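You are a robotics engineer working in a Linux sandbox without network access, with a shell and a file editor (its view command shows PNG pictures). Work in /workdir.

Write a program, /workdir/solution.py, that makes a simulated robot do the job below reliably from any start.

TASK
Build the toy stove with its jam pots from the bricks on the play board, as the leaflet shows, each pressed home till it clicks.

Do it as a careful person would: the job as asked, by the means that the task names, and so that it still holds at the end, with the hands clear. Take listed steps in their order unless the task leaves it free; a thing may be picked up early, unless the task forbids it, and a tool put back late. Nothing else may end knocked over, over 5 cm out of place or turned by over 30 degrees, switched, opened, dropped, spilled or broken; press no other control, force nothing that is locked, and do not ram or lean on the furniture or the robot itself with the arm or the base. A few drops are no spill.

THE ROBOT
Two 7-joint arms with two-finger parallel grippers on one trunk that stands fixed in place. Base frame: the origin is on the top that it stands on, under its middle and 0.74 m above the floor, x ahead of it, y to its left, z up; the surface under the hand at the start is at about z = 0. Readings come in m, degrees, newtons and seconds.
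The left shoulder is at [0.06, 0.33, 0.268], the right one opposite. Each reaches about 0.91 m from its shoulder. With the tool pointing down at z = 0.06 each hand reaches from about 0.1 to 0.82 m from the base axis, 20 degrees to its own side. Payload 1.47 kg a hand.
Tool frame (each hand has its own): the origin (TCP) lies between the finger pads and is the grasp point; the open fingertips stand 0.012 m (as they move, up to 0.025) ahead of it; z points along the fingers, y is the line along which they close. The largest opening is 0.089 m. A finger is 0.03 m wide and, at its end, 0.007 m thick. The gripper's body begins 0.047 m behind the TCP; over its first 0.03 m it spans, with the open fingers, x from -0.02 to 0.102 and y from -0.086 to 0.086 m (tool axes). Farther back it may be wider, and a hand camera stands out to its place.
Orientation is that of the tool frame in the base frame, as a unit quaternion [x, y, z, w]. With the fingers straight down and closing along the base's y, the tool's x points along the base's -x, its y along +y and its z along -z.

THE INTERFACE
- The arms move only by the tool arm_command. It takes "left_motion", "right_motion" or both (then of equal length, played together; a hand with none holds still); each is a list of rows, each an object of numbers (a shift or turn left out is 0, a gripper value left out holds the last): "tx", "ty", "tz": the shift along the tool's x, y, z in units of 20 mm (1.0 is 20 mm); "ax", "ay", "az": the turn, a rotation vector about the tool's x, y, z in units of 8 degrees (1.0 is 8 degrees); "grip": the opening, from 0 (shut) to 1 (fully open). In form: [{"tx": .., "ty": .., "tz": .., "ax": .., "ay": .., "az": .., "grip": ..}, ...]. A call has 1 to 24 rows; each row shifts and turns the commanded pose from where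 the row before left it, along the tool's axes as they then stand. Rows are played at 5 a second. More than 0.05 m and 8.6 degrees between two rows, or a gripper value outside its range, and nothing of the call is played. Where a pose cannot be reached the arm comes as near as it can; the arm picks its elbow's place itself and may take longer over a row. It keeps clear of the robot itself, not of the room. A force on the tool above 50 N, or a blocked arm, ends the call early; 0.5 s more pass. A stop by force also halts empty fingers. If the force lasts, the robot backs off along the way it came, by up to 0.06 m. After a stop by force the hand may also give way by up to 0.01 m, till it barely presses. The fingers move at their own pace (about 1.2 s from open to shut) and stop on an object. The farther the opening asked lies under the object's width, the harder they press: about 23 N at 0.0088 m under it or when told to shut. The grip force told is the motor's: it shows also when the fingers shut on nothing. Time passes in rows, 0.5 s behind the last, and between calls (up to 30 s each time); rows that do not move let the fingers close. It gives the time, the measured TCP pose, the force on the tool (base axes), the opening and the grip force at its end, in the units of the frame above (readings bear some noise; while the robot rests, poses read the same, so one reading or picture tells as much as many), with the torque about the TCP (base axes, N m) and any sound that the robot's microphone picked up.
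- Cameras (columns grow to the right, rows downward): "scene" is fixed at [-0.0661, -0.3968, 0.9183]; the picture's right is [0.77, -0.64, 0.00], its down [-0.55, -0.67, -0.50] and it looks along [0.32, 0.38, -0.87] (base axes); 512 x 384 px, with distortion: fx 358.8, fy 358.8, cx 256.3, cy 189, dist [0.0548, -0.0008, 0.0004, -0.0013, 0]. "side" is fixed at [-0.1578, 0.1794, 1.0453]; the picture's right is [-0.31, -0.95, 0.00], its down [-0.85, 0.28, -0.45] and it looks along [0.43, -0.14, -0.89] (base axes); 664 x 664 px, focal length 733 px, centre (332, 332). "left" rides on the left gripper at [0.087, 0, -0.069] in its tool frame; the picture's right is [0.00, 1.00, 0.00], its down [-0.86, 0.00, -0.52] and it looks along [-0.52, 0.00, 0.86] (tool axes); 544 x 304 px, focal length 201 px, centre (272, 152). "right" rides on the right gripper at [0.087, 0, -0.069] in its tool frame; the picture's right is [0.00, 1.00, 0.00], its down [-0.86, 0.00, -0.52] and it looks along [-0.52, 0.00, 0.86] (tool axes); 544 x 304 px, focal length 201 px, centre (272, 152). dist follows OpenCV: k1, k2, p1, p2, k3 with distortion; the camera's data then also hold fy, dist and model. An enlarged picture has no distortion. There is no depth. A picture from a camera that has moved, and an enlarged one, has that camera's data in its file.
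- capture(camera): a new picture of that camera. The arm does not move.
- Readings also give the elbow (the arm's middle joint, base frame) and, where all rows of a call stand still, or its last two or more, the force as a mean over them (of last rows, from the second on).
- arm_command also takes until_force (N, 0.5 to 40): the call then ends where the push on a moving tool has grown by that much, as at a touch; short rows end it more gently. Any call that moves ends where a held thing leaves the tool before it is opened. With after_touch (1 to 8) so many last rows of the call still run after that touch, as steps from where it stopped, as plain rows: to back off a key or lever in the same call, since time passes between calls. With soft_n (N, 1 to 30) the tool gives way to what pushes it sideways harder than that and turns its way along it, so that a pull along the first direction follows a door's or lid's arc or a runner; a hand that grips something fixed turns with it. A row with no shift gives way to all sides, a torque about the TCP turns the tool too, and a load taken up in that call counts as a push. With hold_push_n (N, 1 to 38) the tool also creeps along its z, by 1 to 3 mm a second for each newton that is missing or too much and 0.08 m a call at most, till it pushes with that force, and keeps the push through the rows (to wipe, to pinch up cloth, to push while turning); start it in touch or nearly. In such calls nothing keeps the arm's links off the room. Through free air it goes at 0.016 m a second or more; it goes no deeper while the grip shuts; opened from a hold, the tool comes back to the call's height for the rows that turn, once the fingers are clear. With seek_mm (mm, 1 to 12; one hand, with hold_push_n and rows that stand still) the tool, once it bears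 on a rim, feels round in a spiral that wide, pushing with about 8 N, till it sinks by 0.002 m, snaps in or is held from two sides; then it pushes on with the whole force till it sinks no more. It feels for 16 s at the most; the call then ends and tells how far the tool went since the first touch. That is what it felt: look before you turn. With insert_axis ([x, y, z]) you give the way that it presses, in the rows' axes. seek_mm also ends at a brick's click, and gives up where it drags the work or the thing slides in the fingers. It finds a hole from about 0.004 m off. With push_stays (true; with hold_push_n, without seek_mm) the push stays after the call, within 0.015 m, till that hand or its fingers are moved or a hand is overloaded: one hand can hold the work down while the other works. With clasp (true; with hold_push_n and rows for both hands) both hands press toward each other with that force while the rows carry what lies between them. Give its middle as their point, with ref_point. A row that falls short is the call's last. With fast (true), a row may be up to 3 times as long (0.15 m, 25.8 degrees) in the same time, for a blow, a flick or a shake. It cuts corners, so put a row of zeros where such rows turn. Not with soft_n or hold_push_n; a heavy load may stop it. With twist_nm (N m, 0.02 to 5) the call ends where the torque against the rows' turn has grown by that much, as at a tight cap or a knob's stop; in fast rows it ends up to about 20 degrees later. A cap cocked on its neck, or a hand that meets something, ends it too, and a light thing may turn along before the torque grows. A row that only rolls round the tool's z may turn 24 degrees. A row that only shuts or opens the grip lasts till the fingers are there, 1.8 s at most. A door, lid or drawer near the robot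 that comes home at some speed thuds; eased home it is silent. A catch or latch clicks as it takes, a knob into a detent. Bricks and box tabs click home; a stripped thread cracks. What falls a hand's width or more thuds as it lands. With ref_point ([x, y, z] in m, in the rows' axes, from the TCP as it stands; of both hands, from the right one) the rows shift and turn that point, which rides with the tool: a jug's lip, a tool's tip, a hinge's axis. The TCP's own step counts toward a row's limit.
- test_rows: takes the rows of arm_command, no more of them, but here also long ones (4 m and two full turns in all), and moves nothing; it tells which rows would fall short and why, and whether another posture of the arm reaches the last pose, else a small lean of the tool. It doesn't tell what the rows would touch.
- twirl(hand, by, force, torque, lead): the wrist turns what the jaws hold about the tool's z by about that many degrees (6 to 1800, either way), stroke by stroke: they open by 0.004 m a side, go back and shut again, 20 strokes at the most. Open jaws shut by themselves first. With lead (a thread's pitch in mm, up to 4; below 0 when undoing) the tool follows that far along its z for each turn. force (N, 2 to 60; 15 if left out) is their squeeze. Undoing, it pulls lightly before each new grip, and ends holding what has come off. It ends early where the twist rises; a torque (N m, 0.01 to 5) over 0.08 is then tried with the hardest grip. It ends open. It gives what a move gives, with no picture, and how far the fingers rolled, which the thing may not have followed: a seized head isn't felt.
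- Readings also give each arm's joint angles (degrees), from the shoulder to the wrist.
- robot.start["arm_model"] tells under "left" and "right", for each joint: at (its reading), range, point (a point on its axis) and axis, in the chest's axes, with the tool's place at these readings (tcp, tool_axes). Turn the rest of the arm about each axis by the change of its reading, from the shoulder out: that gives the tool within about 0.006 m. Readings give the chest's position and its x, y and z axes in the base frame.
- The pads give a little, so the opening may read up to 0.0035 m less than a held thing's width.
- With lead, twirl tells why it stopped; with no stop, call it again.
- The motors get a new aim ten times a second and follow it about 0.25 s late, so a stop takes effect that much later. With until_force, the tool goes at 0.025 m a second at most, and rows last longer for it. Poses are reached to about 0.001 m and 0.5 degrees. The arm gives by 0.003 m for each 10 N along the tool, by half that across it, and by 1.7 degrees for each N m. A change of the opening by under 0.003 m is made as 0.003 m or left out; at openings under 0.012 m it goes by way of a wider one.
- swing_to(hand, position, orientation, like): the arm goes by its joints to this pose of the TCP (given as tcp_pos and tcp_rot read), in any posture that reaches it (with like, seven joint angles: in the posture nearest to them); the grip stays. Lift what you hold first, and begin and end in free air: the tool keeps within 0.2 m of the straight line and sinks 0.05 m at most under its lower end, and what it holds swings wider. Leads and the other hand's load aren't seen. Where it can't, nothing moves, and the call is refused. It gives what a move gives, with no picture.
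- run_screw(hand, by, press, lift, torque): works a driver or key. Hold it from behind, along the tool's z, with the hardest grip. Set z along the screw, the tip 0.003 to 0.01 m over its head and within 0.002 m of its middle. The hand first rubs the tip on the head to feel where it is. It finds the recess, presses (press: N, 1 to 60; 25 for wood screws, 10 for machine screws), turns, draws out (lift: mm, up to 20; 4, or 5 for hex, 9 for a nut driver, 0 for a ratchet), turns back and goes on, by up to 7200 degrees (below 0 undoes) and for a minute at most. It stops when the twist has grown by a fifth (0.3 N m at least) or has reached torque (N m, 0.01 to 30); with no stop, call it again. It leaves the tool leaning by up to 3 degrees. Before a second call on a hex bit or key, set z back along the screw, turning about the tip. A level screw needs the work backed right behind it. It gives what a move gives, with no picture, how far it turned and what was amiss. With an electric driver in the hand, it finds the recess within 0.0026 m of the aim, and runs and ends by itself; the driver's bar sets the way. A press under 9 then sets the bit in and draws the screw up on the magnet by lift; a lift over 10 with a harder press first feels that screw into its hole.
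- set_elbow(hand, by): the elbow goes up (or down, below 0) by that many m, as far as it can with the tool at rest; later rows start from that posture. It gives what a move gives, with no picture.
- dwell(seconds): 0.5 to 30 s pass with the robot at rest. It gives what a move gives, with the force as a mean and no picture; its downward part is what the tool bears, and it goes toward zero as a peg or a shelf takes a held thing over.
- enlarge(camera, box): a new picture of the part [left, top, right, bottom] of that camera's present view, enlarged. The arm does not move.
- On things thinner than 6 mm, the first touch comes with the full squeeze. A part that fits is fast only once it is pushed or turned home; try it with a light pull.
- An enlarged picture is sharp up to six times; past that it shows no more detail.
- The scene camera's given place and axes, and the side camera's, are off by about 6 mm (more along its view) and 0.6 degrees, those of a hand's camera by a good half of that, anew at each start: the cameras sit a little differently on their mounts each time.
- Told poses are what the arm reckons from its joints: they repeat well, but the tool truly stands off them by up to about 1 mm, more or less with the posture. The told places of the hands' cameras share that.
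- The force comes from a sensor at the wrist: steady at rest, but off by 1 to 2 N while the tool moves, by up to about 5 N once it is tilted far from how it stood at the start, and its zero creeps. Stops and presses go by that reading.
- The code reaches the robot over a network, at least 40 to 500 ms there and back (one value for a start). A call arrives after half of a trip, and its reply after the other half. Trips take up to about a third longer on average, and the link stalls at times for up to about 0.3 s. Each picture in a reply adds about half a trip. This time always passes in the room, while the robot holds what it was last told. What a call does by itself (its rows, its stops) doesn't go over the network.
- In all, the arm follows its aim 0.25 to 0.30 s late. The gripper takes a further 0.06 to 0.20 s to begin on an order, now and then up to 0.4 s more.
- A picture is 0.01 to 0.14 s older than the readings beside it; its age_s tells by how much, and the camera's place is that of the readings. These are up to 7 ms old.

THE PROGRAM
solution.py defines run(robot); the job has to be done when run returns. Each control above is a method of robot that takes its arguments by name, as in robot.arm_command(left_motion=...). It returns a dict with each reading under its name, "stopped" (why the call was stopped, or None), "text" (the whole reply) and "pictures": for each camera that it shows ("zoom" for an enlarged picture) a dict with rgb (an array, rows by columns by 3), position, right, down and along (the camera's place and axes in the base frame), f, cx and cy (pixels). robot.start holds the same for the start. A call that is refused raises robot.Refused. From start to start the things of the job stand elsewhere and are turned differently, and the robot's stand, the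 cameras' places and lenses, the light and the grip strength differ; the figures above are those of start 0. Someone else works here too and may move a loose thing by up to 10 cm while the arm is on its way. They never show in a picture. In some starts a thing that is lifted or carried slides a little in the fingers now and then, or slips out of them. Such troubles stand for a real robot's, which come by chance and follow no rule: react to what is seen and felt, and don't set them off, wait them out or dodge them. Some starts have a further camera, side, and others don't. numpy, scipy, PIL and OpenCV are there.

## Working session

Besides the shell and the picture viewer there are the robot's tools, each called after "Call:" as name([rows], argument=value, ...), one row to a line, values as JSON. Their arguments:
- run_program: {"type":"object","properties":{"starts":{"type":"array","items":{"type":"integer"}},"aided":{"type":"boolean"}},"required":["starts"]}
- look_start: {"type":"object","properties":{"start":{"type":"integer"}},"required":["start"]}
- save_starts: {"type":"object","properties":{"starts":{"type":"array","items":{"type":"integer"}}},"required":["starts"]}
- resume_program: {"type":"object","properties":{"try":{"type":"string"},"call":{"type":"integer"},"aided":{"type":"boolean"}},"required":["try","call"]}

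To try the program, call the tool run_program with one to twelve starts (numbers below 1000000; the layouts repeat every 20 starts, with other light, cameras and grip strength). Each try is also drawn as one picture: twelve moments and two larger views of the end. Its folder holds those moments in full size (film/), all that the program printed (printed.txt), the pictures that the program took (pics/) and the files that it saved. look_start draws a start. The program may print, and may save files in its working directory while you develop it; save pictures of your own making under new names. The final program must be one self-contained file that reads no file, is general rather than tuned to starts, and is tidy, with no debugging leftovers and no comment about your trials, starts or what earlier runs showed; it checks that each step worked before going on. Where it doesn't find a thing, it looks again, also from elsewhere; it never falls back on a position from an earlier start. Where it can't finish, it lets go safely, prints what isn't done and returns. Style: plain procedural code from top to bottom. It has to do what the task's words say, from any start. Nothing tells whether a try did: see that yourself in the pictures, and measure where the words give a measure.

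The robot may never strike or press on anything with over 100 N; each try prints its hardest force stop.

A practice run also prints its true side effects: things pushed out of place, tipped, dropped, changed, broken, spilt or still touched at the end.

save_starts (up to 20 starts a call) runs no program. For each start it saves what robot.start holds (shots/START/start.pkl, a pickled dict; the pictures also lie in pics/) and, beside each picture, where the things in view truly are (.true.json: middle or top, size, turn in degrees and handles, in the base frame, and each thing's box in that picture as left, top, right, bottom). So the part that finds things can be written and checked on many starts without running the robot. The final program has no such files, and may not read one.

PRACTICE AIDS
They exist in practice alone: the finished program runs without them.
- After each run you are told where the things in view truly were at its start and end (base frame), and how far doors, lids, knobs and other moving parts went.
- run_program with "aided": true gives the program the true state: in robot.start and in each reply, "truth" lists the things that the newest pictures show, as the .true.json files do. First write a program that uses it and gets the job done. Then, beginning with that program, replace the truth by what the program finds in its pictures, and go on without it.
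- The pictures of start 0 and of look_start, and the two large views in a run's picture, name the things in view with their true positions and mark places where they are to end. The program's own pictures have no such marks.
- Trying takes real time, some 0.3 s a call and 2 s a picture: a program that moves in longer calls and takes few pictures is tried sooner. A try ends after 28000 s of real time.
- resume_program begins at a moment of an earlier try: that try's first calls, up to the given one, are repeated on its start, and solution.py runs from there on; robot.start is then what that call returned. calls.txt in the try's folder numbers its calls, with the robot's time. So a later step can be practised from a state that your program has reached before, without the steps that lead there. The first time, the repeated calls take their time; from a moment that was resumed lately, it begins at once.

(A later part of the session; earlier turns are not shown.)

Call:
run_program(starts=[100,101,102,103,104,105,106,107,108,109,110,111])

```text
start 100: the program ran to its end; ended at 1070 s after 621 calls; force stops 0; side effects: none; picture: runs/038_start100/film.png
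truly, at the start (base frame, m): green base plate middle [0.301, 0.061, 0.011], turned -90.0 degrees; black two-by-three brick middle [0.248, 0.491, 0.012], turned -169.0 degrees; white two-by-three brick middle [0.448, 0.021, 0.018], turned -14.0 degrees; white two-by-three brick middle [0.456, 0.338, 0.018], turned 153.0 degrees; orange two-by-three brick middle [0.486, -0.22, 0.018], turned -1.0 degrees; white two-by-three brick middle [0.121, 0.428, 0.012], turned 123.0 degrees; white two-by-three brick middle [0.388, 0.416, 0.015], turned 74.0 degrees; dark grey three-by-three building plate middle [0.414, -0.243, 0.011], turned 6.0 degrees; dark grey three-by-three building plate middle [0.298, -0.052, 0.011], turned 81.0 degrees; white one-by-six brick middle [0.245, -0.19, 0.018], turned 101.0 degrees; purple round brick middle [0.163, -0.033, 0.012], turned 157.0 degrees; blue round brick middle [0.506, 0.162, 0.018], turned 96.0 degrees; red round plate middle [0.096, -0.217, 0.005], turned -117.0 degrees; blue round brick middle [0.087, 0.177, 0.012], turned -69.0 degrees; yellow one-by-two brick middle [0.398, 0.218, 0.018], turned 22.0 degrees; black round plate middle [0.35, -0.26, 0.011], turned -179.0 degrees
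truly, at the end (base frame, m): green base plate middle [0.298, 0.059, 0.011], turned -91.0 degrees; black two-by-three brick middle [0.29, 0.059, 0.024], turned -1.0 degrees; white two-by-three brick middle [0.291, 0.091, 0.043], turned -1.0 degrees; white two-by-three brick middle [0.289, 0.027, 0.024], turned -1.0 degrees; orange two-by-three brick middle [0.29, 0.059, 0.043], turned -1.0 degrees; white two-by-three brick middle [0.289, 0.027, 0.043], turned 179.0 degrees; white two-by-three brick middle [0.291, 0.091, 0.024], turned -1.0 degrees; dark grey three-by-three building plate middle [0.29, 0.035, 0.056], turned 179.0 degrees; dark grey three-by-three building plate middle [0.291, 0.083, 0.056], turned 89.0 degrees; white one-by-six brick middle [0.306, 0.059, 0.069], turned 89.0 degrees; purple round brick middle [0.283, 0.091, 0.069], turned -1.0 degrees; blue round brick middle [0.281, 0.027, 0.069], turned 179.0 degrees; red round plate middle [0.283, 0.091, 0.082], turned 89.0 degrees; blue round brick middle [0.281, 0.027, 0.088], turned -1.0 degrees; yellow one-by-two brick middle [0.306, 0.059, 0.088], turned -91.0 degrees; black round plate middle [0.281, 0.027, 0.101], turned 89.0 degrees
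16 of 16 bricks are built in.

start 101: the program ran to its end; ended at 1261 s after 686 calls; force stops 0; side effects: none; picture: runs/038_start101/film.png
truly, at the start (base frame, m): green base plate middle [0.278, 0.059, 0.011], turned -88.0 degrees; black two-by-three brick middle [0.427, 0.349, 0.018], turned -168.0 degrees; white two-by-three brick middle [0.209, 0.423, 0.015], turned 87.0 degrees; white two-by-three brick middle [0.576, 0.347, 0.012], turned 173.0 degrees; orange two-by-three brick middle [0.378, 0.083, 0.018], turned -52.0 degrees; white two-by-three brick middle [0.292, 0.198, 0.018], turned -126.0 degrees; white two-by-three brick middle [0.397, 0.192, 0.018], turned -34.0 degrees; dark grey three-by-three building plate middle [0.33, -0.335, 0.005], turned 85.0 degrees; dark grey three-by-three building plate middle [0.283, -0.068, 0.011], turned 42.0 degrees; white one-by-six brick middle [0.094, -0.093, 0.012], turned -137.0 degrees; purple round brick middle [0.221, -0.16, 0.018], turned 105.0 degrees; blue round brick middle [0.55, 0.405, 0.012], turned -38.0 degrees; red round plate middle [0.259, -0.339, 0.005], turned 108.0 degrees; blue round brick middle [0.297, 0.267, 0.018], turned 55.0 degrees; yellow one-by-two brick middle [0.193, 0.07, 0.016], turned -172.0 degrees; black round plate middle [0.12, -0.166, 0.005], turned 164.0 degrees
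truly, at the end (base frame, m): green base plate middle [0.276, 0.057, 0.011], turned -88.0 degrees; black two-by-three brick middle [0.268, 0.057, 0.024], turned -178.0 degrees; white two-by-three brick middle [0.269, 0.025, 0.043], turned 2.0 degrees; white two-by-three brick middle [0.267, 0.089, 0.043], turned -178.0 degrees; orange two-by-three brick middle [0.268, 0.057, 0.043], turned -178.0 degrees; white two-by-three brick middle [0.269, 0.025, 0.024], turned -178.0 degrees; white two-by-three brick middle [0.267, 0.089, 0.024], turned -178.0 degrees; dark grey three-by-three building plate middle [0.269, 0.033, 0.056], turned 92.0 degrees; dark grey three-by-three building plate middle [0.267, 0.081, 0.056], turned -178.0 degrees; white one-by-six brick middle [0.284, 0.057, 0.069], turned -88.0 degrees; purple round brick middle [0.259, 0.088, 0.069], turned -88.0 degrees; blue round brick middle [0.55, 0.405, 0.012], turned -38.0 degrees; red round plate middle [0.271, 0.19, 0.011], turned -138.0 degrees; blue round brick middle [0.261, 0.024, 0.069], turned -88.0 degrees; yellow one-by-two brick middle [0.462, 0.061, 0.018], turned -90.0 degrees; black round plate middle [0.12, -0.166, 0.005], turned 164.0 degrees
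Slipped out of the fingers: white 2x3 brick
Slipped out of the fingers: red round plate
11 of 16 bricks are built in.
Not built in: red round plate
Not built in: blue round brick
Not built in: yellow 1x2 brick
Not built in: black round plate
Not built in: red small round brick

start 102: the program ran to its end; ended at 798 s after 572 calls; force stops 0; side effects: none; picture: runs/038_start102/film.png
truly, at the start (base frame, m): green base plate middle [0.278, 0.059, 0.011], turned -88.0 degrees; black two-by-three brick middle [0.193, 0.243, 0.016], turned 79.0 degrees; white two-by-three brick middle [0.418, 0.033, 0.018], turned -31.0 degrees; white two-by-three brick middle [0.373, 0.495, 0.012], turned 146.0 degrees; orange two-by-three brick middle [0.391, 0.178, 0.018], turned -164.0 degrees; white two-by-three brick middle [0.514, 0.226, 0.016], turned 149.0 degrees; white two-by-three brick middle [0.28, 0.314, 0.018], turned 144.0 degrees; dark grey three-by-three building plate middle [0.482, -0.166, 0.011], turned 170.0 degrees; dark grey three-by-three building plate middle [0.116, -0.116, 0.005], turned 126.0 degrees; white one-by-six brick middle [0.174, -0.015, 0.012], turned -90.0 degrees; purple round brick middle [0.128, -0.026, 0.012], turned 109.0 degrees; blue round brick middle [0.376, 0.417, 0.012], turned -46.0 degrees; red round plate middle [0.317, -0.292, 0.009], turned 165.0 degrees; blue round brick middle [0.187, 0.425, 0.012], turned 76.0 degrees; yellow one-by-two brick middle [0.573, 0.392, 0.012], turned 4.0 degrees; black round plate middle [0.215, -0.214, 0.011], turned 121.0 degrees
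truly, at the end (base frame, m): green base plate middle [0.273, 0.06, 0.011], turned -88.0 degrees; black two-by-three brick middle [0.265, 0.06, 0.024], turned -178.0 degrees; white two-by-three brick middle [0.267, 0.028, 0.024], turned -178.0 degrees; white two-by-three brick middle [0.264, 0.092, 0.024], turned 2.0 degrees; orange two-by-three brick middle [0.265, 0.06, 0.043], turned -178.0 degrees; white two-by-three brick middle [0.267, 0.028, 0.043], turned -178.0 degrees; white two-by-three brick middle [0.264, 0.092, 0.043], turned 2.0 degrees; dark grey three-by-three building plate middle [0.265, 0.084, 0.056], turned -178.0 degrees; dark grey three-by-three building plate middle [0.266, 0.036, 0.056], turned -178.0 degrees; white one-by-six brick middle [0.281, 0.06, 0.069], turned -88.0 degrees; purple round brick middle [0.256, 0.091, 0.069], turned -88.0 degrees; blue round brick middle [0.259, 0.027, 0.069], turned 2.0 degrees; red round plate middle [0.256, 0.091, 0.082], turned -88.0 degrees; blue round brick middle [0.259, 0.027, 0.088], turned 92.0 degrees; yellow one-by-two brick middle [0.281, 0.06, 0.088], turned -88.0 degrees; black round plate middle [0.259, 0.027, 0.101], turned 92.0 degrees
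16 of 16 bricks are built in.

start 103: the program ran to its end; ended at 1030 s after 635 calls; force stops 0; side effects: none; picture: runs/038_start103/film.png
truly, at the start (base frame, m): green base plate middle [0.278, 0.159, 0.011], turned -88.0 degrees; black two-by-three brick middle [0.201, 0.369, 0.018], turned 167.0 degrees; white two-by-three brick middle [0.246, 0.259, 0.018], turned 4.0 degrees; orange two-by-three brick middle [0.385, 0.074, 0.018], turned -51.0 degrees; white two-by-three brick middle [0.429, 0.161, 0.018], turned 72.0 degrees; white two-by-three brick middle [0.371, 0.538, 0.012], turned 15.0 degrees; dark grey three-by-three building plate middle [0.449, -0.213, 0.005], turned 163.0 degrees; dark grey three-by-three building plate middle [0.223, -0.022, 0.011], turned -129.0 degrees; white one-by-six brick middle [0.095, 0.008, 0.012], turned 55.0 degrees; purple round brick middle [0.219, -0.171, 0.018], turned 175.0 degrees; blue round brick middle [0.449, 0.497, 0.018], turned 105.0 degrees; red round plate middle [0.278, -0.186, 0.01], turned 180.0 degrees; blue round brick middle [0.08, 0.419, 0.012], turned 107.0 degrees; yellow one-by-two brick middle [0.364, 0.381, 0.018], turned 30.0 degrees; black round plate middle [0.068, -0.113, 0.005], turned 72.0 degrees; red round brick middle [0.496, 0.472, 0.018], turned 39.0 degrees
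truly, at the end (base frame, m): green base plate middle [0.273, 0.163, 0.011], turned -89.0 degrees; black two-by-three brick middle [0.265, 0.163, 0.024], turned 1.0 degrees; white two-by-three brick middle [0.266, 0.131, 0.024], turned 1.0 degrees; white two-by-three brick middle [0.266, 0.131, 0.043], turned -179.0 degrees; orange two-by-three brick middle [0.265, 0.163, 0.043], turned -179.0 degrees; white two-by-three brick middle [0.265, 0.195, 0.024], turned 1.0 degrees; white two-by-three brick middle [0.265, 0.195, 0.043], turned 1.0 degrees; dark grey three-by-three building plate middle [0.266, 0.139, 0.056], turned -179.0 degrees; dark grey three-by-three building plate middle [0.265, 0.187, 0.056], turned 1.0 degrees; white one-by-six brick middle [0.281, 0.163, 0.069], turned -89.0 degrees; purple round brick middle [0.257, 0.195, 0.069], turned -179.0 degrees; blue round brick middle [0.258, 0.131, 0.069], turned 91.0 degrees; red round plate middle [0.257, 0.195, 0.082], turned 91.0 degrees; blue round brick middle [0.258, 0.131, 0.088], turned 1.0 degrees; yellow one-by-two brick middle [0.282, 0.163, 0.088], turned -89.0 degrees; black round plate middle [0.258, 0.131, 0.101], turned -89.0 degrees
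16 of 16 bricks are built in.

start 104: the program ran to its end; ended at 888 s after 612 calls; force stops 0; side effects: none; picture: runs/038_start104/film.png
truly, at the start (base frame, m): green base plate middle [0.278, 0.059, 0.011], turned -88.0 degrees; black two-by-three brick middle [0.102, 0.436, 0.012], turned 171.0 degrees; white two-by-three brick middle [0.184, 0.307, 0.015], turned 10.0 degrees; white two-by-three brick middle [0.24, 0.254, 0.018], turned -166.0 degrees; orange two-by-three brick middle [0.424, 0.074, 0.018], turned -112.0 degrees; white two-by-three brick middle [0.284, 0.407, 0.016], turned 179.0 degrees; white two-by-three brick middle [0.505, 0.231, 0.017], turned -141.0 degrees; dark grey three-by-three building plate middle [0.411, -0.036, 0.011], turned -122.0 degrees; dark grey three-by-three building plate middle [0.143, -0.021, 0.005], turned 180.0 degrees; white one-by-six brick middle [0.298, -0.183, 0.018], turned -176.0 degrees; purple round brick middle [0.21, -0.263, 0.018], turned -32.0 degrees; blue round brick middle [0.399, 0.198, 0.018], turned 166.0 degrees; red round plate middle [0.152, -0.121, 0.005], turned -43.0 degrees; blue round brick middle [0.593, 0.362, 0.012], turned -151.0 degrees; yellow one-by-two brick middle [0.35, 0.219, 0.018], turned 169.0 degrees; black round plate middle [0.35, -0.293, 0.008], turned -63.0 degrees
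truly, at the end (base frame, m): green base plate middle [0.275, 0.061, 0.011], turned -86.0 degrees; black two-by-three brick middle [0.267, 0.061, 0.024], turned 4.0 degrees; white two-by-three brick middle [0.269, 0.029, 0.043], turned 4.0 degrees; white two-by-three brick middle [0.269, 0.029, 0.024], turned -176.0 degrees; orange two-by-three brick middle [0.267, 0.061, 0.043], turned -176.0 degrees; white two-by-three brick middle [0.264, 0.093, 0.024], turned 4.0 degrees; white two-by-three brick middle [0.264, 0.093, 0.043], turned -176.0 degrees; dark grey three-by-three building plate middle [0.265, 0.085, 0.056], turned 4.0 degrees; dark grey three-by-three building plate middle [0.269, 0.037, 0.056], turned -86.0 degrees; white one-by-six brick middle [0.283, 0.062, 0.069], turned -86.0 degrees; purple round brick middle [0.256, 0.092, 0.069], turned 94.0 degrees; blue round brick middle [0.261, 0.028, 0.069], turned 4.0 degrees; red round plate middle [0.256, 0.092, 0.082], turned -86.0 degrees; blue round brick middle [0.261, 0.028, 0.088], turned -176.0 degrees; yellow one-by-two brick middle [0.283, 0.062, 0.088], turned 94.0 degrees; black round plate middle [0.261, 0.028, 0.101], turned -86.0 degrees
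16 of 16 bricks are built in.

start 105: the program ran to its end; ended at 854 s after 623 calls; force stops 0; side effects: none; picture: runs/038_start105/film.png
truly, at the start (base frame, m): green base plate middle [0.278, 0.009, 0.011], turned -88.0 degrees; black two-by-three brick middle [0.472, 0.089, 0.018], turned -86.0 degrees; white two-by-three brick middle [0.383, 0.286, 0.018], turned 159.0 degrees; white two-by-three brick middle [0.389, 0.111, 0.018], turned 73.0 degrees; orange two-by-three brick middle [0.421, -0.313, 0.018], turned 163.0 degrees; white two-by-three brick middle [0.226, 0.33, 0.018], turned -156.0 degrees; white two-by-three brick middle [0.262, 0.178, 0.018], turned 9.0 degrees; dark grey three-by-three building plate middle [0.392, -0.199, 0.011], turned 88.0 degrees; dark grey three-by-three building plate middle [0.304, -0.168, 0.011], turned 152.0 degrees; white one-by-six brick middle [0.274, -0.284, 0.018], turned 64.0 degrees; purple round brick middle [0.195, -0.408, 0.012], turned 39.0 degrees; blue round brick middle [0.405, 0.036, 0.018], turned -171.0 degrees; red round plate middle [0.114, -0.165, 0.005], turned -142.0 degrees; blue round brick middle [0.514, 0.287, 0.015], turned -125.0 degrees; yellow one-by-two brick middle [0.166, 0.043, 0.012], turned -60.0 degrees; black round plate middle [0.148, -0.076, 0.005], turned 92.0 degrees
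truly, at the end (base frame, m): green base plate middle [0.275, 0.011, 0.011], turned -87.0 degrees; black two-by-three brick middle [0.267, 0.011, 0.024], turned 3.0 degrees; white two-by-three brick middle [0.265, 0.043, 0.024], turned 3.0 degrees; white two-by-three brick middle [0.265, 0.043, 0.043], turned 3.0 degrees; orange two-by-three brick middle [0.267, 0.011, 0.043], turned -177.0 degrees; white two-by-three brick middle [0.268, -0.021, 0.043], turned -177.0 degrees; white two-by-three brick middle [0.268, -0.021, 0.024], turned 3.0 degrees; dark grey three-by-three building plate middle [0.268, -0.013, 0.056], turned -87.0 degrees; dark grey three-by-three building plate middle [0.265, 0.035, 0.056], turned -87.0 degrees; white one-by-six brick middle [0.283, 0.012, 0.069], turned 93.0 degrees; purple round brick middle [0.257, 0.043, 0.069], turned -87.0 degrees; blue round brick middle [0.26, -0.021, 0.069], turned 3.0 degrees; red round plate middle [0.257, 0.043, 0.082], turned -87.0 degrees; blue round brick middle [0.26, -0.021, 0.088], turned -177.0 degrees; yellow one-by-two brick middle [0.283, 0.012, 0.088], turned -87.0 degrees; black round plate middle [0.261, -0.021, 0.101], turned -177.0 degrees
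16 of 16 bricks are built in.

start 106: the program ran to its end; ended at 958 s after 651 calls; force stops 0; side effects: none; picture: runs/038_start106/film.png
truly, at the start (base frame, m): green base plate middle [0.278, 0.159, 0.011], turned -88.0 degrees; black two-by-three brick middle [0.076, 0.467, 0.012], turned -101.0 degrees; white two-by-three brick middle [0.376, 0.278, 0.018], turned 146.0 degrees; white two-by-three brick middle [0.215, 0.311, 0.018], turned -7.0 degrees; orange two-by-three brick middle [0.472, -0.001, 0.018], turned -11.0 degrees; white two-by-three brick middle [0.414, 0.392, 0.018], turned -22.0 degrees; white two-by-three brick middle [0.636, 0.48, 0.012], turned -148.0 degrees; dark grey three-by-three building plate middle [0.473, 0.113, 0.011], turned 23.0 degrees; dark grey three-by-three building plate middle [0.229, -0.04, 0.011], turned 111.0 degrees; white one-by-six brick middle [0.096, -0.086, 0.012], turned 166.0 degrees; purple round brick middle [0.265, -0.241, 0.012], turned 158.0 degrees; blue round brick middle [0.469, 0.275, 0.018], turned -152.0 degrees; red round plate middle [0.176, 0.074, 0.005], turned -1.0 degrees; blue round brick middle [0.292, 0.552, 0.012], turned -88.0 degrees; yellow one-by-two brick middle [0.097, 0.528, 0.012], turned -34.0 degrees; black round plate middle [0.3, -0.023, 0.011], turned 100.0 degrees
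truly, at the end (base frame, m): green base plate middle [0.276, 0.161, 0.011], turned -88.0 degrees; black two-by-three brick middle [0.268, 0.161, 0.024], turned -178.0 degrees; white two-by-three brick middle [0.267, 0.193, 0.024], turned 2.0 degrees; white two-by-three brick middle [0.269, 0.129, 0.043], turned 2.0 degrees; orange two-by-three brick middle [0.268, 0.161, 0.043], turned 2.0 degrees; white two-by-three brick middle [0.269, 0.129, 0.024], turned -178.0 degrees; white two-by-three brick middle [0.267, 0.193, 0.043], turned -178.0 degrees; dark grey three-by-three building plate middle [0.268, 0.185, 0.056], turned 2.0 degrees; dark grey three-by-three building plate middle [0.269, 0.137, 0.056], turned -178.0 degrees; white one-by-six brick middle [0.284, 0.161, 0.069], turned -88.0 degrees; purple round brick middle [0.259, 0.193, 0.069], turned -88.0 degrees; blue round brick middle [0.261, 0.129, 0.088], turned 92.0 degrees; red round plate middle [0.259, 0.192, 0.082], turned -178.0 degrees; blue round brick middle [0.261, 0.129, 0.069], turned -178.0 degrees; yellow one-by-two brick middle [0.284, 0.161, 0.088], turned 92.0 degrees; black round plate middle [0.261, 0.129, 0.101], turned 2.0 degrees
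16 of 16 bricks are built in.

start 107: the program ran to its end; ended at 1022 s after 612 calls; force stops 0; side effects: none; picture: runs/038_start107/film.png
truly, at the start (base frame, m): green base plate middle [0.278, 0.259, 0.011], turned -88.0 degrees; black two-by-three brick middle [0.263, 0.653, 0.012], turned -160.0 degrees; white two-by-three brick middle [0.238, 0.493, 0.018], turned -64.0 degrees; white two-by-three brick middle [0.365, 0.39, 0.018], turned -100.0 degrees; orange two-by-three brick middle [0.513, 0.357, 0.016], turned -150.0 degrees; white two-by-three brick middle [0.438, 0.542, 0.018], turned -34.0 degrees; white two-by-three brick middle [0.554, 0.61, 0.012], turned 116.0 degrees; dark grey three-by-three building plate middle [0.455, 0.115, 0.011], turned 81.0 degrees; dark grey three-by-three building plate middle [0.302, 0.137, 0.011], turned -174.0 degrees; white one-by-six brick middle [0.1, 0.153, 0.012], turned 148.0 degrees; purple round brick middle [0.26, 0.058, 0.018], turned -88.0 degrees; blue round brick middle [0.29, 0.569, 0.018], turned 158.0 degrees; red round plate middle [0.08, 0.046, 0.005], turned 1.0 degrees; blue round brick middle [0.417, 0.716, 0.012], turned 0.0 degrees; yellow one-by-two brick middle [0.167, 0.484, 0.012], turned 127.0 degrees; black round plate middle [0.1, -0.047, 0.005], turned 20.0 degrees
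truly, at the end (base frame, m): green base plate middle [0.274, 0.259, 0.011], turned -89.0 degrees; black two-by-three brick middle [0.266, 0.258, 0.024], turned -179.0 degrees; white two-by-three brick middle [0.266, 0.29, 0.024], turned -179.0 degrees; orange two-by-three brick middle [0.266, 0.258, 0.043], turned 1.0 degrees; white two-by-three brick middle [0.267, 0.226, 0.024], turned -179.0 degrees; white two-by-three brick middle [0.267, 0.226, 0.043], turned 1.0 degrees; dark grey three-by-three building plate middle [0.267, 0.234, 0.056], turned 91.0 degrees; dark grey three-by-three building plate middle [0.266, 0.282, 0.056], turned -89.0 degrees; white one-by-six brick middle [0.283, 0.259, 0.069], turned 91.0 degrees; purple round brick middle [0.258, 0.29, 0.069], turned -179.0 degrees; blue round brick middle [0.259, 0.226, 0.069], turned 1.0 degrees; red round plate middle [0.258, 0.29, 0.082], turned -89.0 degrees; blue round brick middle [0.259, 0.226, 0.088], turned -89.0 degrees; yellow one-by-two brick middle [0.283, 0.259, 0.088], turned 91.0 degrees; black round plate middle [0.259, 0.226, 0.101], turned 91.0 degrees; red round brick middle [0.236, 0.202, 0.024], turned -139.0 degrees
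16 of 16 bricks are built in.

start 108: the program ran to its end; ended at 983 s after 679 calls; force stops 0; side effects: none; picture: runs/038_start108/film.png
truly, at the start (base frame, m): green base plate middle [0.278, 0.009, 0.011], turned -88.0 degrees; black two-by-three brick middle [0.252, 0.157, 0.018], turned -146.0 degrees; white two-by-three brick middle [0.427, -0.11, 0.018], turned -130.0 degrees; white two-by-three brick middle [0.326, 0.468, 0.012], turned 101.0 degrees; orange two-by-three brick middle [0.434, 0.143, 0.018], turned 36.0 degrees; white two-by-three brick middle [0.328, 0.37, 0.015], turned -118.0 degrees; white two-by-three brick middle [0.448, 0.214, 0.018], turned 177.0 degrees; dark grey three-by-three building plate middle [0.438, -0.21, 0.011], turned 51.0 degrees; dark grey three-by-three building plate middle [0.293, -0.204, 0.011], turned -31.0 degrees; white one-by-six brick middle [0.208, -0.114, 0.018], turned -149.0 degrees; purple round brick middle [0.248, -0.394, 0.012], turned 120.0 degrees; blue round brick middle [0.019, 0.231, 0.012], turned 137.0 degrees; red round plate middle [0.337, -0.378, 0.005], turned 94.0 degrees; blue round brick middle [0.123, 0.174, 0.012], turned -149.0 degrees; yellow one-by-two brick middle [0.518, 0.112, 0.008], turned 63.0 degrees; black round plate middle [0.103, -0.208, 0.005], turned 16.0 degrees
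truly, at the end (base frame, m): green base plate middle [0.275, 0.005, 0.011], turned -89.0 degrees; black two-by-three brick middle [0.267, 0.004, 0.024], turned -179.0 degrees; white two-by-three brick middle [0.266, 0.036, 0.024], turned -179.0 degrees; white two-by-three brick middle [0.267, -0.028, 0.043], turned -179.0 degrees; orange two-by-three brick middle [0.267, 0.004, 0.043], turned 1.0 degrees; white two-by-three brick middle [0.267, -0.028, 0.024], turned -179.0 degrees; white two-by-three brick middle [0.266, 0.036, 0.043], turned 1.0 degrees; dark grey three-by-three building plate middle [0.267, -0.02, 0.056], turned -179.0 degrees; dark grey three-by-three building plate middle [0.266, 0.028, 0.056], turned 91.0 degrees; white one-by-six brick middle [0.283, 0.005, 0.069], turned -89.0 degrees; purple round brick middle [0.258, 0.036, 0.069], turned 91.0 degrees; blue round brick middle [0.259, -0.028, 0.088], turned 1.0 degrees; red round plate middle [0.258, 0.036, 0.082], turned -179.0 degrees; blue round brick middle [0.259, -0.028, 0.069], turned 91.0 degrees; yellow one-by-two brick middle [0.283, 0.005, 0.088], turned -89.0 degrees; black round plate middle [0.259, -0.028, 0.101], turned -89.0 degrees
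Slipped out of the fingers: white 2x3 brick
16 of 16 bricks are built in.

start 109: the program ran to its end; ended at 1020 s after 640 calls; force stops 0; side effects: none; picture: runs/038_start109/film.png
truly, at the start (base frame, m): green base plate middle [0.281, -0.06, 0.011], turned -88.0 degrees; black two-by-three brick middle [0.368, 0.076, 0.018], turned -82.0 degrees; white two-by-three brick middle [0.136, 0.155, 0.012], turned -22.0 degrees; white two-by-three brick middle [0.305, 0.252, 0.018], turned -158.0 degrees; orange two-by-three brick middle [0.453, -0.261, 0.018], turned 7.0 degrees; white two-by-three brick middle [0.441, 0.253, 0.018], turned 4.0 degrees; white two-by-three brick middle [0.492, 0.038, 0.018], turned -27.0 degrees; dark grey three-by-three building plate middle [0.407, -0.327, 0.011], turned -137.0 degrees; dark grey three-by-three building plate middle [0.052, -0.154, 0.005], turned -81.0 degrees; white one-by-six brick middle [0.163, -0.107, 0.015], turned 2.0 degrees; purple round brick middle [0.235, -0.375, 0.018], turned -55.0 degrees; blue round brick middle [0.423, -0.122, 0.018], turned -142.0 degrees; red round plate middle [0.303, -0.171, 0.011], turned -148.0 degrees; blue round brick middle [0.433, 0.367, 0.012], turned -94.0 degrees; yellow one-by-two brick middle [0.161, -0.037, 0.012], turned -10.0 degrees; black round plate middle [0.329, -0.439, 0.005], turned -94.0 degrees
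truly, at the end (base frame, m): green base plate middle [0.278, -0.061, 0.011], turned -90.0 degrees; black two-by-three brick middle [0.27, -0.061, 0.024], turned 180.0 degrees; white two-by-three brick middle [0.27, -0.092, 0.043], turned 180.0 degrees; white two-by-three brick middle [0.27, -0.029, 0.024], turned 180.0 degrees; orange two-by-three brick middle [0.27, -0.06, 0.043], turned 0.0 degrees; white two-by-three brick middle [0.27, -0.093, 0.024], turned 0.0 degrees; white two-by-three brick middle [0.27, -0.029, 0.043], turned 180.0 degrees; dark grey three-by-three building plate middle [0.27, -0.037, 0.056], turned 0.0 degrees; dark grey three-by-three building plate middle [0.27, -0.084, 0.056], turned 180.0 degrees; white one-by-six brick middle [0.286, -0.06, 0.069], turned 90.0 degrees; purple round brick middle [0.262, -0.028, 0.069], turned 90.0 degrees; blue round brick middle [0.262, -0.092, 0.069], turned 90.0 degrees; red round plate middle [0.262, -0.028, 0.082], turned 90.0 degrees; blue round brick middle [0.262, -0.092, 0.088], turned 180.0 degrees; yellow one-by-two brick middle [0.286, -0.06, 0.088], turned 90.0 degrees; black round plate middle [0.262, -0.093, 0.101], turned 180.0 degrees
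16 of 16 bricks are built in.

start 110: the program ran to its end; ended at 887 s after 632 calls; force stops 0; side effects: none; picture: runs/038_start110/film.png
truly, at the start (base frame, m): green base plate middle [0.286, -0.084, 0.011], turned -87.0 degrees; black two-by-three brick middle [0.452, 0.064, 0.018], turned -60.0 degrees; white two-by-three brick middle [0.422, 0.147, 0.018], turned -149.0 degrees; white two-by-three brick middle [0.394, 0.274, 0.015], turned 86.0 degrees; orange two-by-three brick middle [0.435, -0.37, 0.018], turned -132.0 degrees; white two-by-three brick middle [0.279, 0.34, 0.012], turned 91.0 degrees; white two-by-three brick middle [0.285, 0.196, 0.018], turned 111.0 degrees; dark grey three-by-three building plate middle [0.469, -0.138, 0.011], turned 176.0 degrees; dark grey three-by-three building plate middle [0.314, -0.197, 0.011], turned -3.0 degrees; white one-by-six brick middle [0.151, -0.247, 0.012], turned -156.0 degrees; purple round brick middle [0.129, -0.168, 0.012], turned -51.0 degrees; blue round brick middle [0.16, -0.055, 0.012], turned 56.0 degrees; red round plate middle [0.258, -0.319, 0.011], turned 167.0 degrees; blue round brick middle [0.067, 0.159, 0.012], turned 94.0 degrees; yellow one-by-two brick middle [0.155, 0.05, 0.012], turned -5.0 degrees; black round plate middle [0.17, -0.464, 0.005], turned -66.0 degrees
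truly, at the end (base frame, m): green base plate middle [0.285, -0.084, 0.011], turned -87.0 degrees; black two-by-three brick middle [0.277, -0.085, 0.024], turned -177.0 degrees; white two-by-three brick middle [0.275, -0.053, 0.043], turned -177.0 degrees; white two-by-three brick middle [0.278, -0.117, 0.024], turned 3.0 degrees; orange two-by-three brick middle [0.277, -0.085, 0.043], turned 3.0 degrees; white two-by-three brick middle [0.278, -0.117, 0.043], turned 3.0 degrees; white two-by-three brick middle [0.275, -0.053, 0.024], turned 3.0 degrees; dark grey three-by-three building plate middle [0.278, -0.109, 0.056], turned -177.0 degrees; dark grey three-by-three building plate middle [0.276, -0.061, 0.056], turned 93.0 degrees; white one-by-six brick middle [0.293, -0.084, 0.069], turned 93.0 degrees; purple round brick middle [0.267, -0.053, 0.069], turned 93.0 degrees; blue round brick middle [0.27, -0.117, 0.069], turned 93.0 degrees; red round plate middle [0.267, -0.053, 0.082], turned 93.0 degrees; blue round brick middle [0.27, -0.117, 0.088], turned 3.0 degrees; yellow one-by-two brick middle [0.293, -0.084, 0.088], turned -87.0 degrees; black round plate middle [0.271, -0.117, 0.101], turned -177.0 degrees
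16 of 16 bricks are built in.

start 111: the program ran to its end; ended at 1215 s after 670 calls; force stops 0; side effects: none; picture: runs/038_start111/film.png
truly, at the start (base frame, m): green base plate middle [0.228, 0.209, 0.011], turned -88.0 degrees; black two-by-three brick middle [0.224, 0.615, 0.012], turned -169.0 degrees; white two-by-three brick middle [0.463, 0.49, 0.015], turned 101.0 degrees; white two-by-three brick middle [0.239, 0.35, 0.018], turned -101.0 degrees; orange two-by-three brick middle [0.399, 0.252, 0.018], turned 75.0 degrees; white two-by-three brick middle [0.393, 0.143, 0.018], turned -121.0 degrees; white two-by-three brick middle [0.458, 0.412, 0.016], turned 176.0 degrees; dark grey three-by-three building plate middle [0.407, -0.064, 0.011], turned -144.0 degrees; dark grey three-by-three building plate middle [0.079, 0.131, 0.005], turned -87.0 degrees; white one-by-six brick middle [0.253, 0.063, 0.018], turned 75.0 degrees; purple round brick middle [0.111, -0.087, 0.012], turned -111.0 degrees; blue round brick middle [0.312, 0.479, 0.018], turned -39.0 degrees; red round plate middle [0.192, -0.122, 0.011], turned -23.0 degrees; blue round brick middle [0.34, 0.558, 0.015], turned 7.0 degrees; yellow one-by-two brick middle [0.17, 0.406, 0.018], turned -167.0 degrees; black round plate middle [0.158, -0.011, 0.011], turned 169.0 degrees
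truly, at the end (base frame, m): green base plate middle [0.226, 0.213, 0.011], turned -88.0 degrees; black two-by-three brick middle [0.218, 0.213, 0.024], turned -178.0 degrees; white two-by-three brick middle [0.219, 0.181, 0.024], turned 2.0 degrees; white two-by-three brick middle [0.217, 0.245, 0.043], turned 2.0 degrees; orange two-by-three brick middle [0.218, 0.213, 0.043], turned 2.0 degrees; white two-by-three brick middle [0.217, 0.245, 0.024], turned -178.0 degrees; white two-by-three brick middle [0.219, 0.181, 0.043], turned 2.0 degrees; dark grey three-by-three building plate middle [0.217, 0.237, 0.056], turned 2.0 degrees; dark grey three-by-three building plate middle [0.219, 0.189, 0.056], turned -178.0 degrees; white one-by-six brick middle [0.234, 0.213, 0.069], turned 92.0 degrees; purple round brick middle [0.209, 0.245, 0.069], turned -88.0 degrees; blue round brick middle [0.211, 0.181, 0.069], turned -178.0 degrees; red round plate middle [0.209, 0.245, 0.082], turned -178.0 degrees; blue round brick middle [0.211, 0.181, 0.088], turned -88.0 degrees; yellow one-by-two brick middle [0.234, 0.213, 0.088], turned 92.0 degrees; black round plate middle [0.211, 0.181, 0.101], turned -88.0 degrees
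16 of 16 bricks are built in.
```

View /workdir/runs/038_start101/film.png

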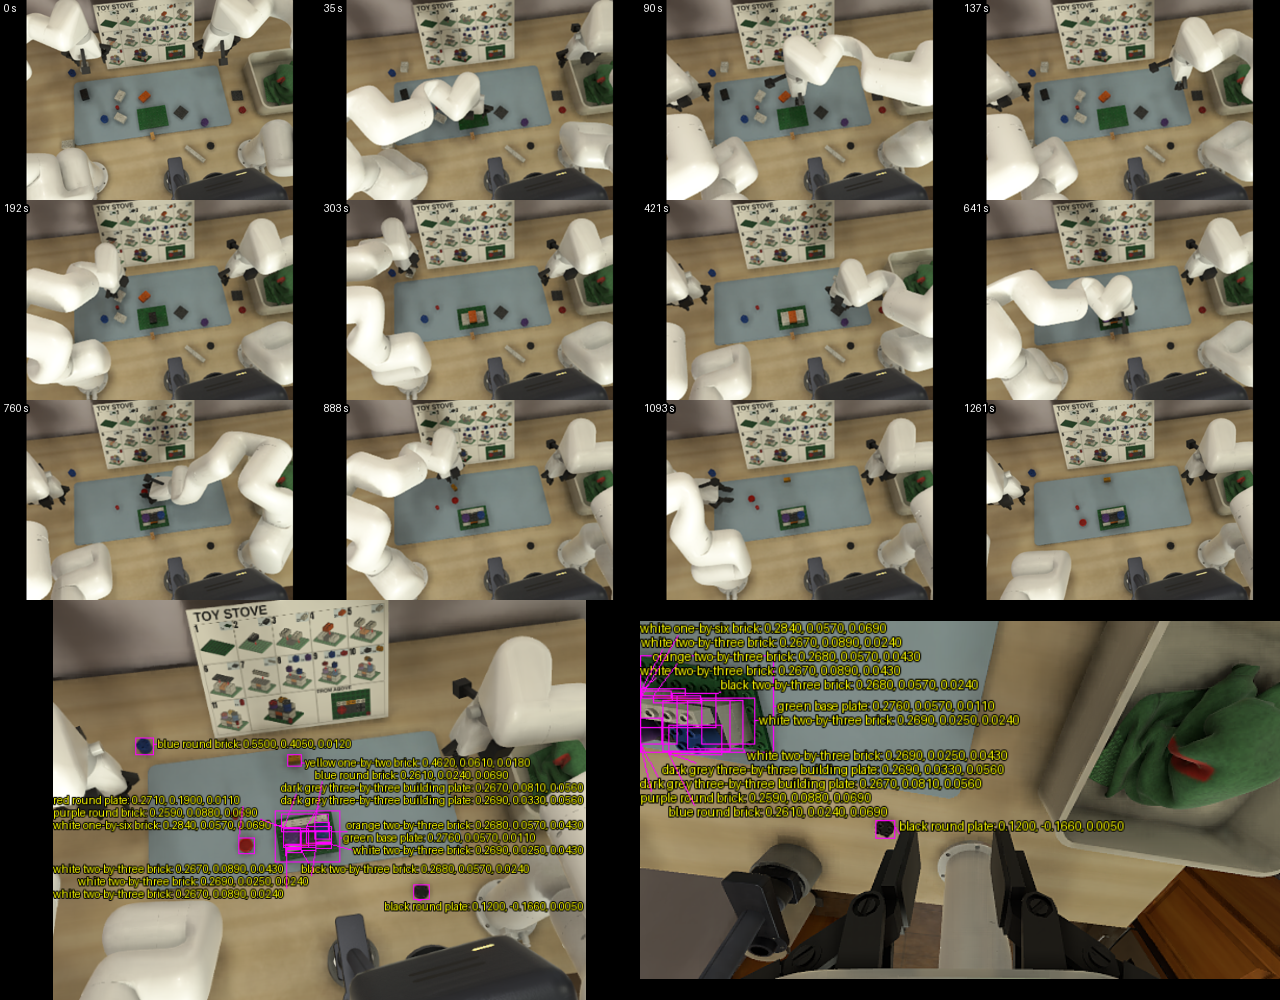

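```bash
cd /workdir; ls runs/038_start101 | head; ls runs/038_start101/pics | wc -l; wc -l runs/038_start101/calls.txt; tail -230 runs/038_start101/calls.txt | cut -c1-150
```

```text
calls.txt
film
film.png
pics
printed.txt
solution.py
326
686 runs/038_start101/calls.txt
457 660.7 s arm_command
458 662.2 s arm_command
459 663.2 s arm_command
460 663.3 s test_rows
461 664.8 s arm_command
462 665.8 s arm_command
463 666.9 s arm_command
464 667.5 s test_rows
465 669.1 s arm_command
466 669.2 s capture
467 669.4 s enlarge
468 673.8 s enlarge
469 679.2 s test_rows
470 682.0 s arm_command
471 682.0 s enlarge
472 683.3 s arm_command
473 685.9 s arm_command
474 687.4 s arm_command
475 688.4 s arm_command
476 689.6 s arm_command
477 689.6 s enlarge
478 691.4 s test_rows
479 695.6 s arm_command
480 695.7 s enlarge
481 698.7 s arm_command
482 699.7 s arm_command
483 701.0 s arm_command
484 701.0 s enlarge
485 721.1 s test_rows
486 723.9 s arm_command
487 724.0 s enlarge
488 732.3 s test_rows
489 736.0 s arm_command
490 736.1 s enlarge
491 757.0 s arm_command
492 759.6 s arm_command
493 760.8 s arm_command
494 761.8 s arm_command
495 763.0 s arm_command
496 763.1 s enlarge
497 764.7 s test_rows
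498 768.8 s arm_command
499 770.5 s set_elbow
500 770.5 s enlarge
501 772.7 s arm_command
502 773.9 s arm_command
503 775.1 s arm_command
504 775.1 s enlarge
505 794.8 s test_rows
506 794.9 s test_rows
507 794.9 s test_rows
508 795.9 s test_rows
509 799.7 s arm_command
510 800.9 s set_elbow
511 801.0 s test_rows
512 805.8 s arm_command
513 806.7 s set_elbow
514 806.8 s enlarge
515 815.8 s test_rows
516 817.8 s arm_command
517 818.9 s set_elbow
518 819.0 s enlarge
519 838.8 s arm_command
520 841.4 s arm_command
521 842.9 s arm_command
522 843.9 s arm_command
523 845.1 s arm_command
524 845.1 s enlarge
525 846.6 s test_rows
526 848.6 s arm_command
527 848.7 s enlarge
528 851.1 s arm_command
529 852.3 s arm_command
530 853.5 s arm_command
531 853.6 s enlarge
532 855.4 s test_rows
533 860.6 s arm_command
534 861.9 s set_elbow
535 862.0 s enlarge
536 863.2 s arm_command
537 865.8 s arm_command
538 867.0 s arm_command
539 868.0 s arm_command
540 869.3 s arm_command
541 869.3 s enlarge
542 869.8 s test_rows
543 875.2 s arm_command
544 876.6 s arm_command
545 876.6 s enlarge
546 878.7 s arm_command
547 880.0 s arm_command
548 881.2 s arm_command
549 881.2 s enlarge
550 882.9 s test_rows
551 888.3 s arm_command
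552 889.5 s arm_command
553 889.6 s enlarge
554 890.8 s arm_command
555 893.4 s arm_command
556 894.6 s arm_command
557 895.6 s arm_command
558 896.9 s arm_command
559 896.9 s enlarge
560 897.3 s test_rows
561 901.7 s arm_command
562 901.8 s enlarge
563 903.9 s arm_command
564 905.1 s arm_command
565 906.3 s arm_command
566 906.4 s enlarge
567 907.7 s test_rows
568 910.4 s arm_command
569 911.8 s arm_command
570 915.0 s arm_command
571 916.2 s arm_command
572 918.2 s arm_command
573 918.9 s test_rows
574 921.1 s arm_command
575 921.1 s capture
576 921.4 s enlarge
577 931.7 s test_rows
578 935.1 s arm_command
579 936.5 s set_elbow
580 936.6 s enlarge
581 956.8 s test_rows
582 958.6 s arm_command
583 958.7 s enlarge
584 980.1 s arm_command
585 982.7 s arm_command
586 983.9 s arm_command
587 985.0 s arm_command
588 986.2 s arm_command
589 986.2 s enlarge
590 987.8 s test_rows
591 991.4 s arm_command
592 993.4 s set_elbow
593 993.5 s enlarge
594 996.9 s arm_command
595 998.1 s arm_command
596 999.3 s arm_command
597 999.3 s enlarge
598 1019.8 s test_rows
599 1022.4 s arm_command
600 1022.4 s enlarge
601 1023.4 s test_rows
602 1025.4 s arm_command
603 1025.5 s enlarge
604 1034.0 s arm_command
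605 1036.7 s arm_command
606 1037.9 s arm_command
607 1038.9 s arm_command
608 1040.1 s arm_command
609 1040.2 s enlarge
610 1041.9 s test_rows
611 1044.3 s arm_command
612 1044.3 s enlarge
613 1046.5 s arm_command
614 1047.8 s arm_command
615 1049.0 s arm_command
616 1049.0 s enlarge
617 1056.7 s test_rows
618 1059.5 s arm_command
619 1059.6 s capture
620 1059.9 s enlarge
621 1070.6 s test_rows
622 1072.8 s arm_command
623 1072.9 s enlarge
624 1074.2 s arm_command
625 1076.8 s arm_command
626 1078.0 s arm_command
627 1079.0 s arm_command
628 1080.2 s arm_command
629 1080.3 s enlarge
630 1082.1 s test_rows
631 1086.1 s arm_command
632 1087.3 s set_elbow
633 1087.3 s enlarge
634 1090.5 s arm_command
635 1091.7 s arm_command
636 1092.9 s arm_command
637 1092.9 s enlarge
638 1112.5 s test_rows
639 1117.2 s arm_command
640 1118.6 s set_elbow
641 1118.7 s enlarge
642 1127.3 s test_rows
643 1132.7 s arm_command
644 1134.1 s arm_command
645 1134.2 s enlarge
646 1154.8 s test_rows
647 1160.6 s arm_command
648 1162.6 s set_elbow
649 1162.7 s enlarge
650 1163.9 s arm_command
651 1166.5 s arm_command
652 1167.7 s arm_command
653 1168.8 s arm_command
654 1170.0 s arm_command
655 1170.0 s enlarge
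656 1171.6 s test_rows
657 1178.4 s arm_command
658 1178.5 s enlarge
659 1181.8 s arm_command
660 1183.5 s arm_command
661 1184.7 s arm_command
662 1184.8 s enlarge
663 1205.5 s test_rows
664 1207.7 s arm_command
665 1207.8 s enlarge
666 1208.7 s test_rows
667 1210.7 s arm_command
668 1210.8 s enlarge
669 1232.1 s arm_command
670 1234.7 s arm_command
671 1235.9 s arm_command
672 1236.9 s arm_command
673 1238.1 s arm_command
674 1238.2 s enlarge
675 1239.8 s test_rows
676 1245.2 s arm_command
677 1246.8 s arm_command
678 1248.3 s set_elbow
679 1248.4 s enlarge
680 1251.7 s arm_command
681 1252.9 s arm_command
682 1254.1 s arm_command
683 1254.2 s enlarge
684 1254.5 s test_rows
685 1259.5 s arm_command
686 1260.7 s set_elbow
```

```bash
cd /workdir && ls runs/038_start101/pics | tail -130 | grep png | tr '\n' ' '; cat montage.py | head -30; cat show.py; cat e6.py; cat exp.sh; cat src/z_dev.py
```

```text
448_zoom.png 456_zoom.png 457_zoom.png 460_zoom.png 469_zoom.png 475_zoom.png 482_zoom.png 483_zoom.png 486_zoom.png 496_zoom.png 503_zoom.png 514_right.png 515_zoom.png 516_zoom.png 520_zoom.png 526_zoom.png 529_zoom.png 533_zoom.png 537_zoom.png 540_zoom.png 547_zoom.png 551_zoom.png 555_zoom.png 566_zoom.png 570_zoom.png 577_zoom.png 580_zoom.png 584_zoom.png 588_zoom.png 594_zoom.png 598_zoom.png 602_zoom.png 607_zoom.png 613_zoom.png 616_zoom.png 620_zoom.png 629_left.png 630_zoom.png 635_zoom.png 638_zoom.png 645_zoom.png 649_zoom.png 653_zoom.png 656_zoom.png 659_zoom.png 666_zoom.png 669_zoom.png 673_zoom.png 676_left.png 677_zoom.png 680_zoom.png 686_zoom.png 690_zoom.png 695_zoom.png 699_zoom.png 703_zoom.png 708_zoom.png 714_zoom.png 717_zoom.png 721_zoom.png 724_zoom.png 727_zoom.png 734_zoom.png 739_zoom.png 743_zoom.png import sys,glob
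from PIL import Image, ImageDraw
def montage(fs,out='v/a.png',cols=4,scale=1.0,rot=180):
    w,h=int(544*scale),int(304*scale)
    W=Image.new('RGB',(w*cols,h*((len(fs)+cols-1)//cols)))
    for i,f in enumerate(fs):
        im=Image.open(f).convert('RGB').rotate(rot).resize((w,h),Image.LANCZOS)
        ImageDraw.Draw(im).text((3,3),f.split('/')[-1][:-4],fill=(255,255,0))
        W.paste(im,(w*(i%cols),h*(i//cols)))
    W.save(out)
if __name__=='__main__':
    fs=[f for f in sorted(glob.glob(sys.argv[1]+'/pics/*.png')) if '/000_' not in f]
    a,b=(int(sys.argv[2]),int(sys.argv[3])) if len(sys.argv)>3 else (0,999)
    fs=[f for f in fs if a<=int(f.split('/')[-1].split('_')[0])<=b]
    montage(fs,cols=int(sys.argv[4]) if len(sys.argv)>4 else 4,scale=float(sys.argv[5]) if len(sys.argv)>5 else 0.9)
from dev import *
ims=[]
for a in sys.argv[1:]:
    run,ns=a.split(':')
    for n in ns.split(','):
        v,j=loadview(run,int(n)); im=bgr(v); cv2.putText(im,n,(4,16),0,0.6,(0,255,255),2); ims.append(im)
grid(ims,2 if len(ims)<7 else 3)

def _run(robot):
    job = pickle.load(open("/workdir/runs/036_start91/job14.pkl", "rb"))
    job.update(pickle.load(open("/workdir/runs/036_start91/views/135.pkl", "rb"))["job"])
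    job.update(robot=robot, read=robot.start, busy="left", used=[])
    job["loose"] = [b for b in job["loose"] if b["colour"] != "yellow"]
    for step in STEPS[13:]:
        log(job, "STEP", len(job["model"]), step)
        if not build_step(job, step):
            print("FAILED"); return
        job["model"].append((step[1], seat_of(step)))
        make_fast(job)
    print("done")
#!/bin/bash
# usage: exp.sh body.py  -> solution.py = sources + body (body defines run)
cat src/*.py "$1" > solution.py


import re, pickle, time, os  #D
np.set_printoptions(suppress=True, linewidth=200)  #D
def fmt(T): return '%s %s' % (np.round(T[:3, 3] * 1000, 1), np.round(Rotation.from_matrix(T[:3, :3]).as_euler('xyz', degrees=True), 1))  #D
def log(job, *a):  #D
    with open('log.txt', 'a') as f: print('%6.1f' % job['read']['t'], *a, file=f)  #D
def trace(job, h, n, options):  #D
    r = job['read']; std = ('t:', 'left_', 'right_', 'chest')  #D
    extra = [l[:130] for l in r['text'].split('\n') if not l.startswith(std) and 'joints allow' not in l]  #D
    y, lean = yaw_and_lean(tool_pose(job, h))  #D
    log(job, '    >', h[0], n, options or '', np.round(np.array(r[h + '_tcp_pos']) * 1000, 1), 'yaw %.1f lean %.1f' % (y, np.degrees(norm(lean))), 'F', r[h + '_contact_force'], 'w %.1f %.0f' % (r[h + '_gripper_width'] * 1000, r[h + '_grasp_force']), np.round(r[h + '_joint angles']).astype(int), *extra)  #D
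def keep(job, view):  #D
    job['pictures'] = job.get('pictures', 0) + 1  #D
    os.makedirs('views', exist_ok=True)  #D
    data = {k: view[k] for k in ('T', 'told', 'f', 'centre', 'fingers', 'hand')}; data['rgb'] = np.uint8(view['rgb'])  #D
    data['job'] = {k: job[k] for k in ('plate', 'model', 'loose', 'tones', 'shoulder', 'correction', 'read') if k in job}  #D
    pickle.dump(data, open('views/%03d.pkl' % job['pictures'], 'wb'))  #D
    log(job, '    picture', job['pictures'], view['hand'], 'zoom %.1f' % (view['f'] / 201))  #D
_run = run  #D
def run(robot):  #D
    import traceback  #D
    try: _run(robot)  #D
    except Exception: open('log.txt', 'a').write(traceback.format_exc()); print('CRASH')  #D
DEV_DROPS = []  #D
_rng, _dropped, _reach_seat = np.random.default_rng(5), [], reach_seat  #D
def reach_seat(job, hand, step, placing):  #D
    n = STEPS.index(step) + 1  #D
    if _dropped.count(n) < DEV_DROPS.count(n):  #D
        hold = job["held"][hand]  #D
        goal = seating_pose(job["plate"] @ seat_of(step), hold, placing)  #D
        for _ in range(5):  #D
            way = _rng.uniform(0, 6.28); far = _rng.uniform(0, 0.05); lean = _rng.uniform(0, 0.5); a = _rng.uniform(0, 6.28)  #D
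            at = np.array([goal[0, 3] + far * np.cos(way), goal[1, 3] + far * np.sin(way), model_top(job) + _rng.uniform(0.055, 0.1)])  #D
            at = pose(at, (lean * np.cos(a), lean * np.sin(a), 0)) @ pose(turn=turn_of(goal))  #D
            if strain(job, hand, at) < 3 and travel(job, hand, at, load=hold):  #D
                _dropped.append(n); log(job, "DROP at", fmt(at))  #D
                set_width(job, hand, hold["width"] + 0.02); command(job, hand, [{}] * 3); set_width(job, hand, 0)  #D
                return False  #D
    return _reach_seat(job, hand, step, placing)  #D
DEV_MISS = {}  #D
_missed, _press_on = [], press_on  #D
def press_on(job, hand, step, placing, seat):  #D
    n = STEPS.index(step) + 1  #D
    if n in DEV_MISS and n not in _missed:  #D
        _missed.append(n); way = _rng.uniform(0, 6.28); d = DEV_MISS[n] * 0.001 * np.array([np.cos(way), np.sin(way), 0])  #D
        if d @ away_from_neighbours(job, step) < 0: d = -d  #D
        seat = seat @ pose(d); log(job, "MISS by", np.round(d * 1000, 1))  #D
    return _press_on(job, hand, step, placing, seat)  #D
```

```bash
cd /workdir && python3 montage.py runs/038_start101 503 594 4 0.8 && cp v/a.png v/b.png && python3 montage.py runs/038_start101 595 700 4 0.8
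```

```text
(no output)
```

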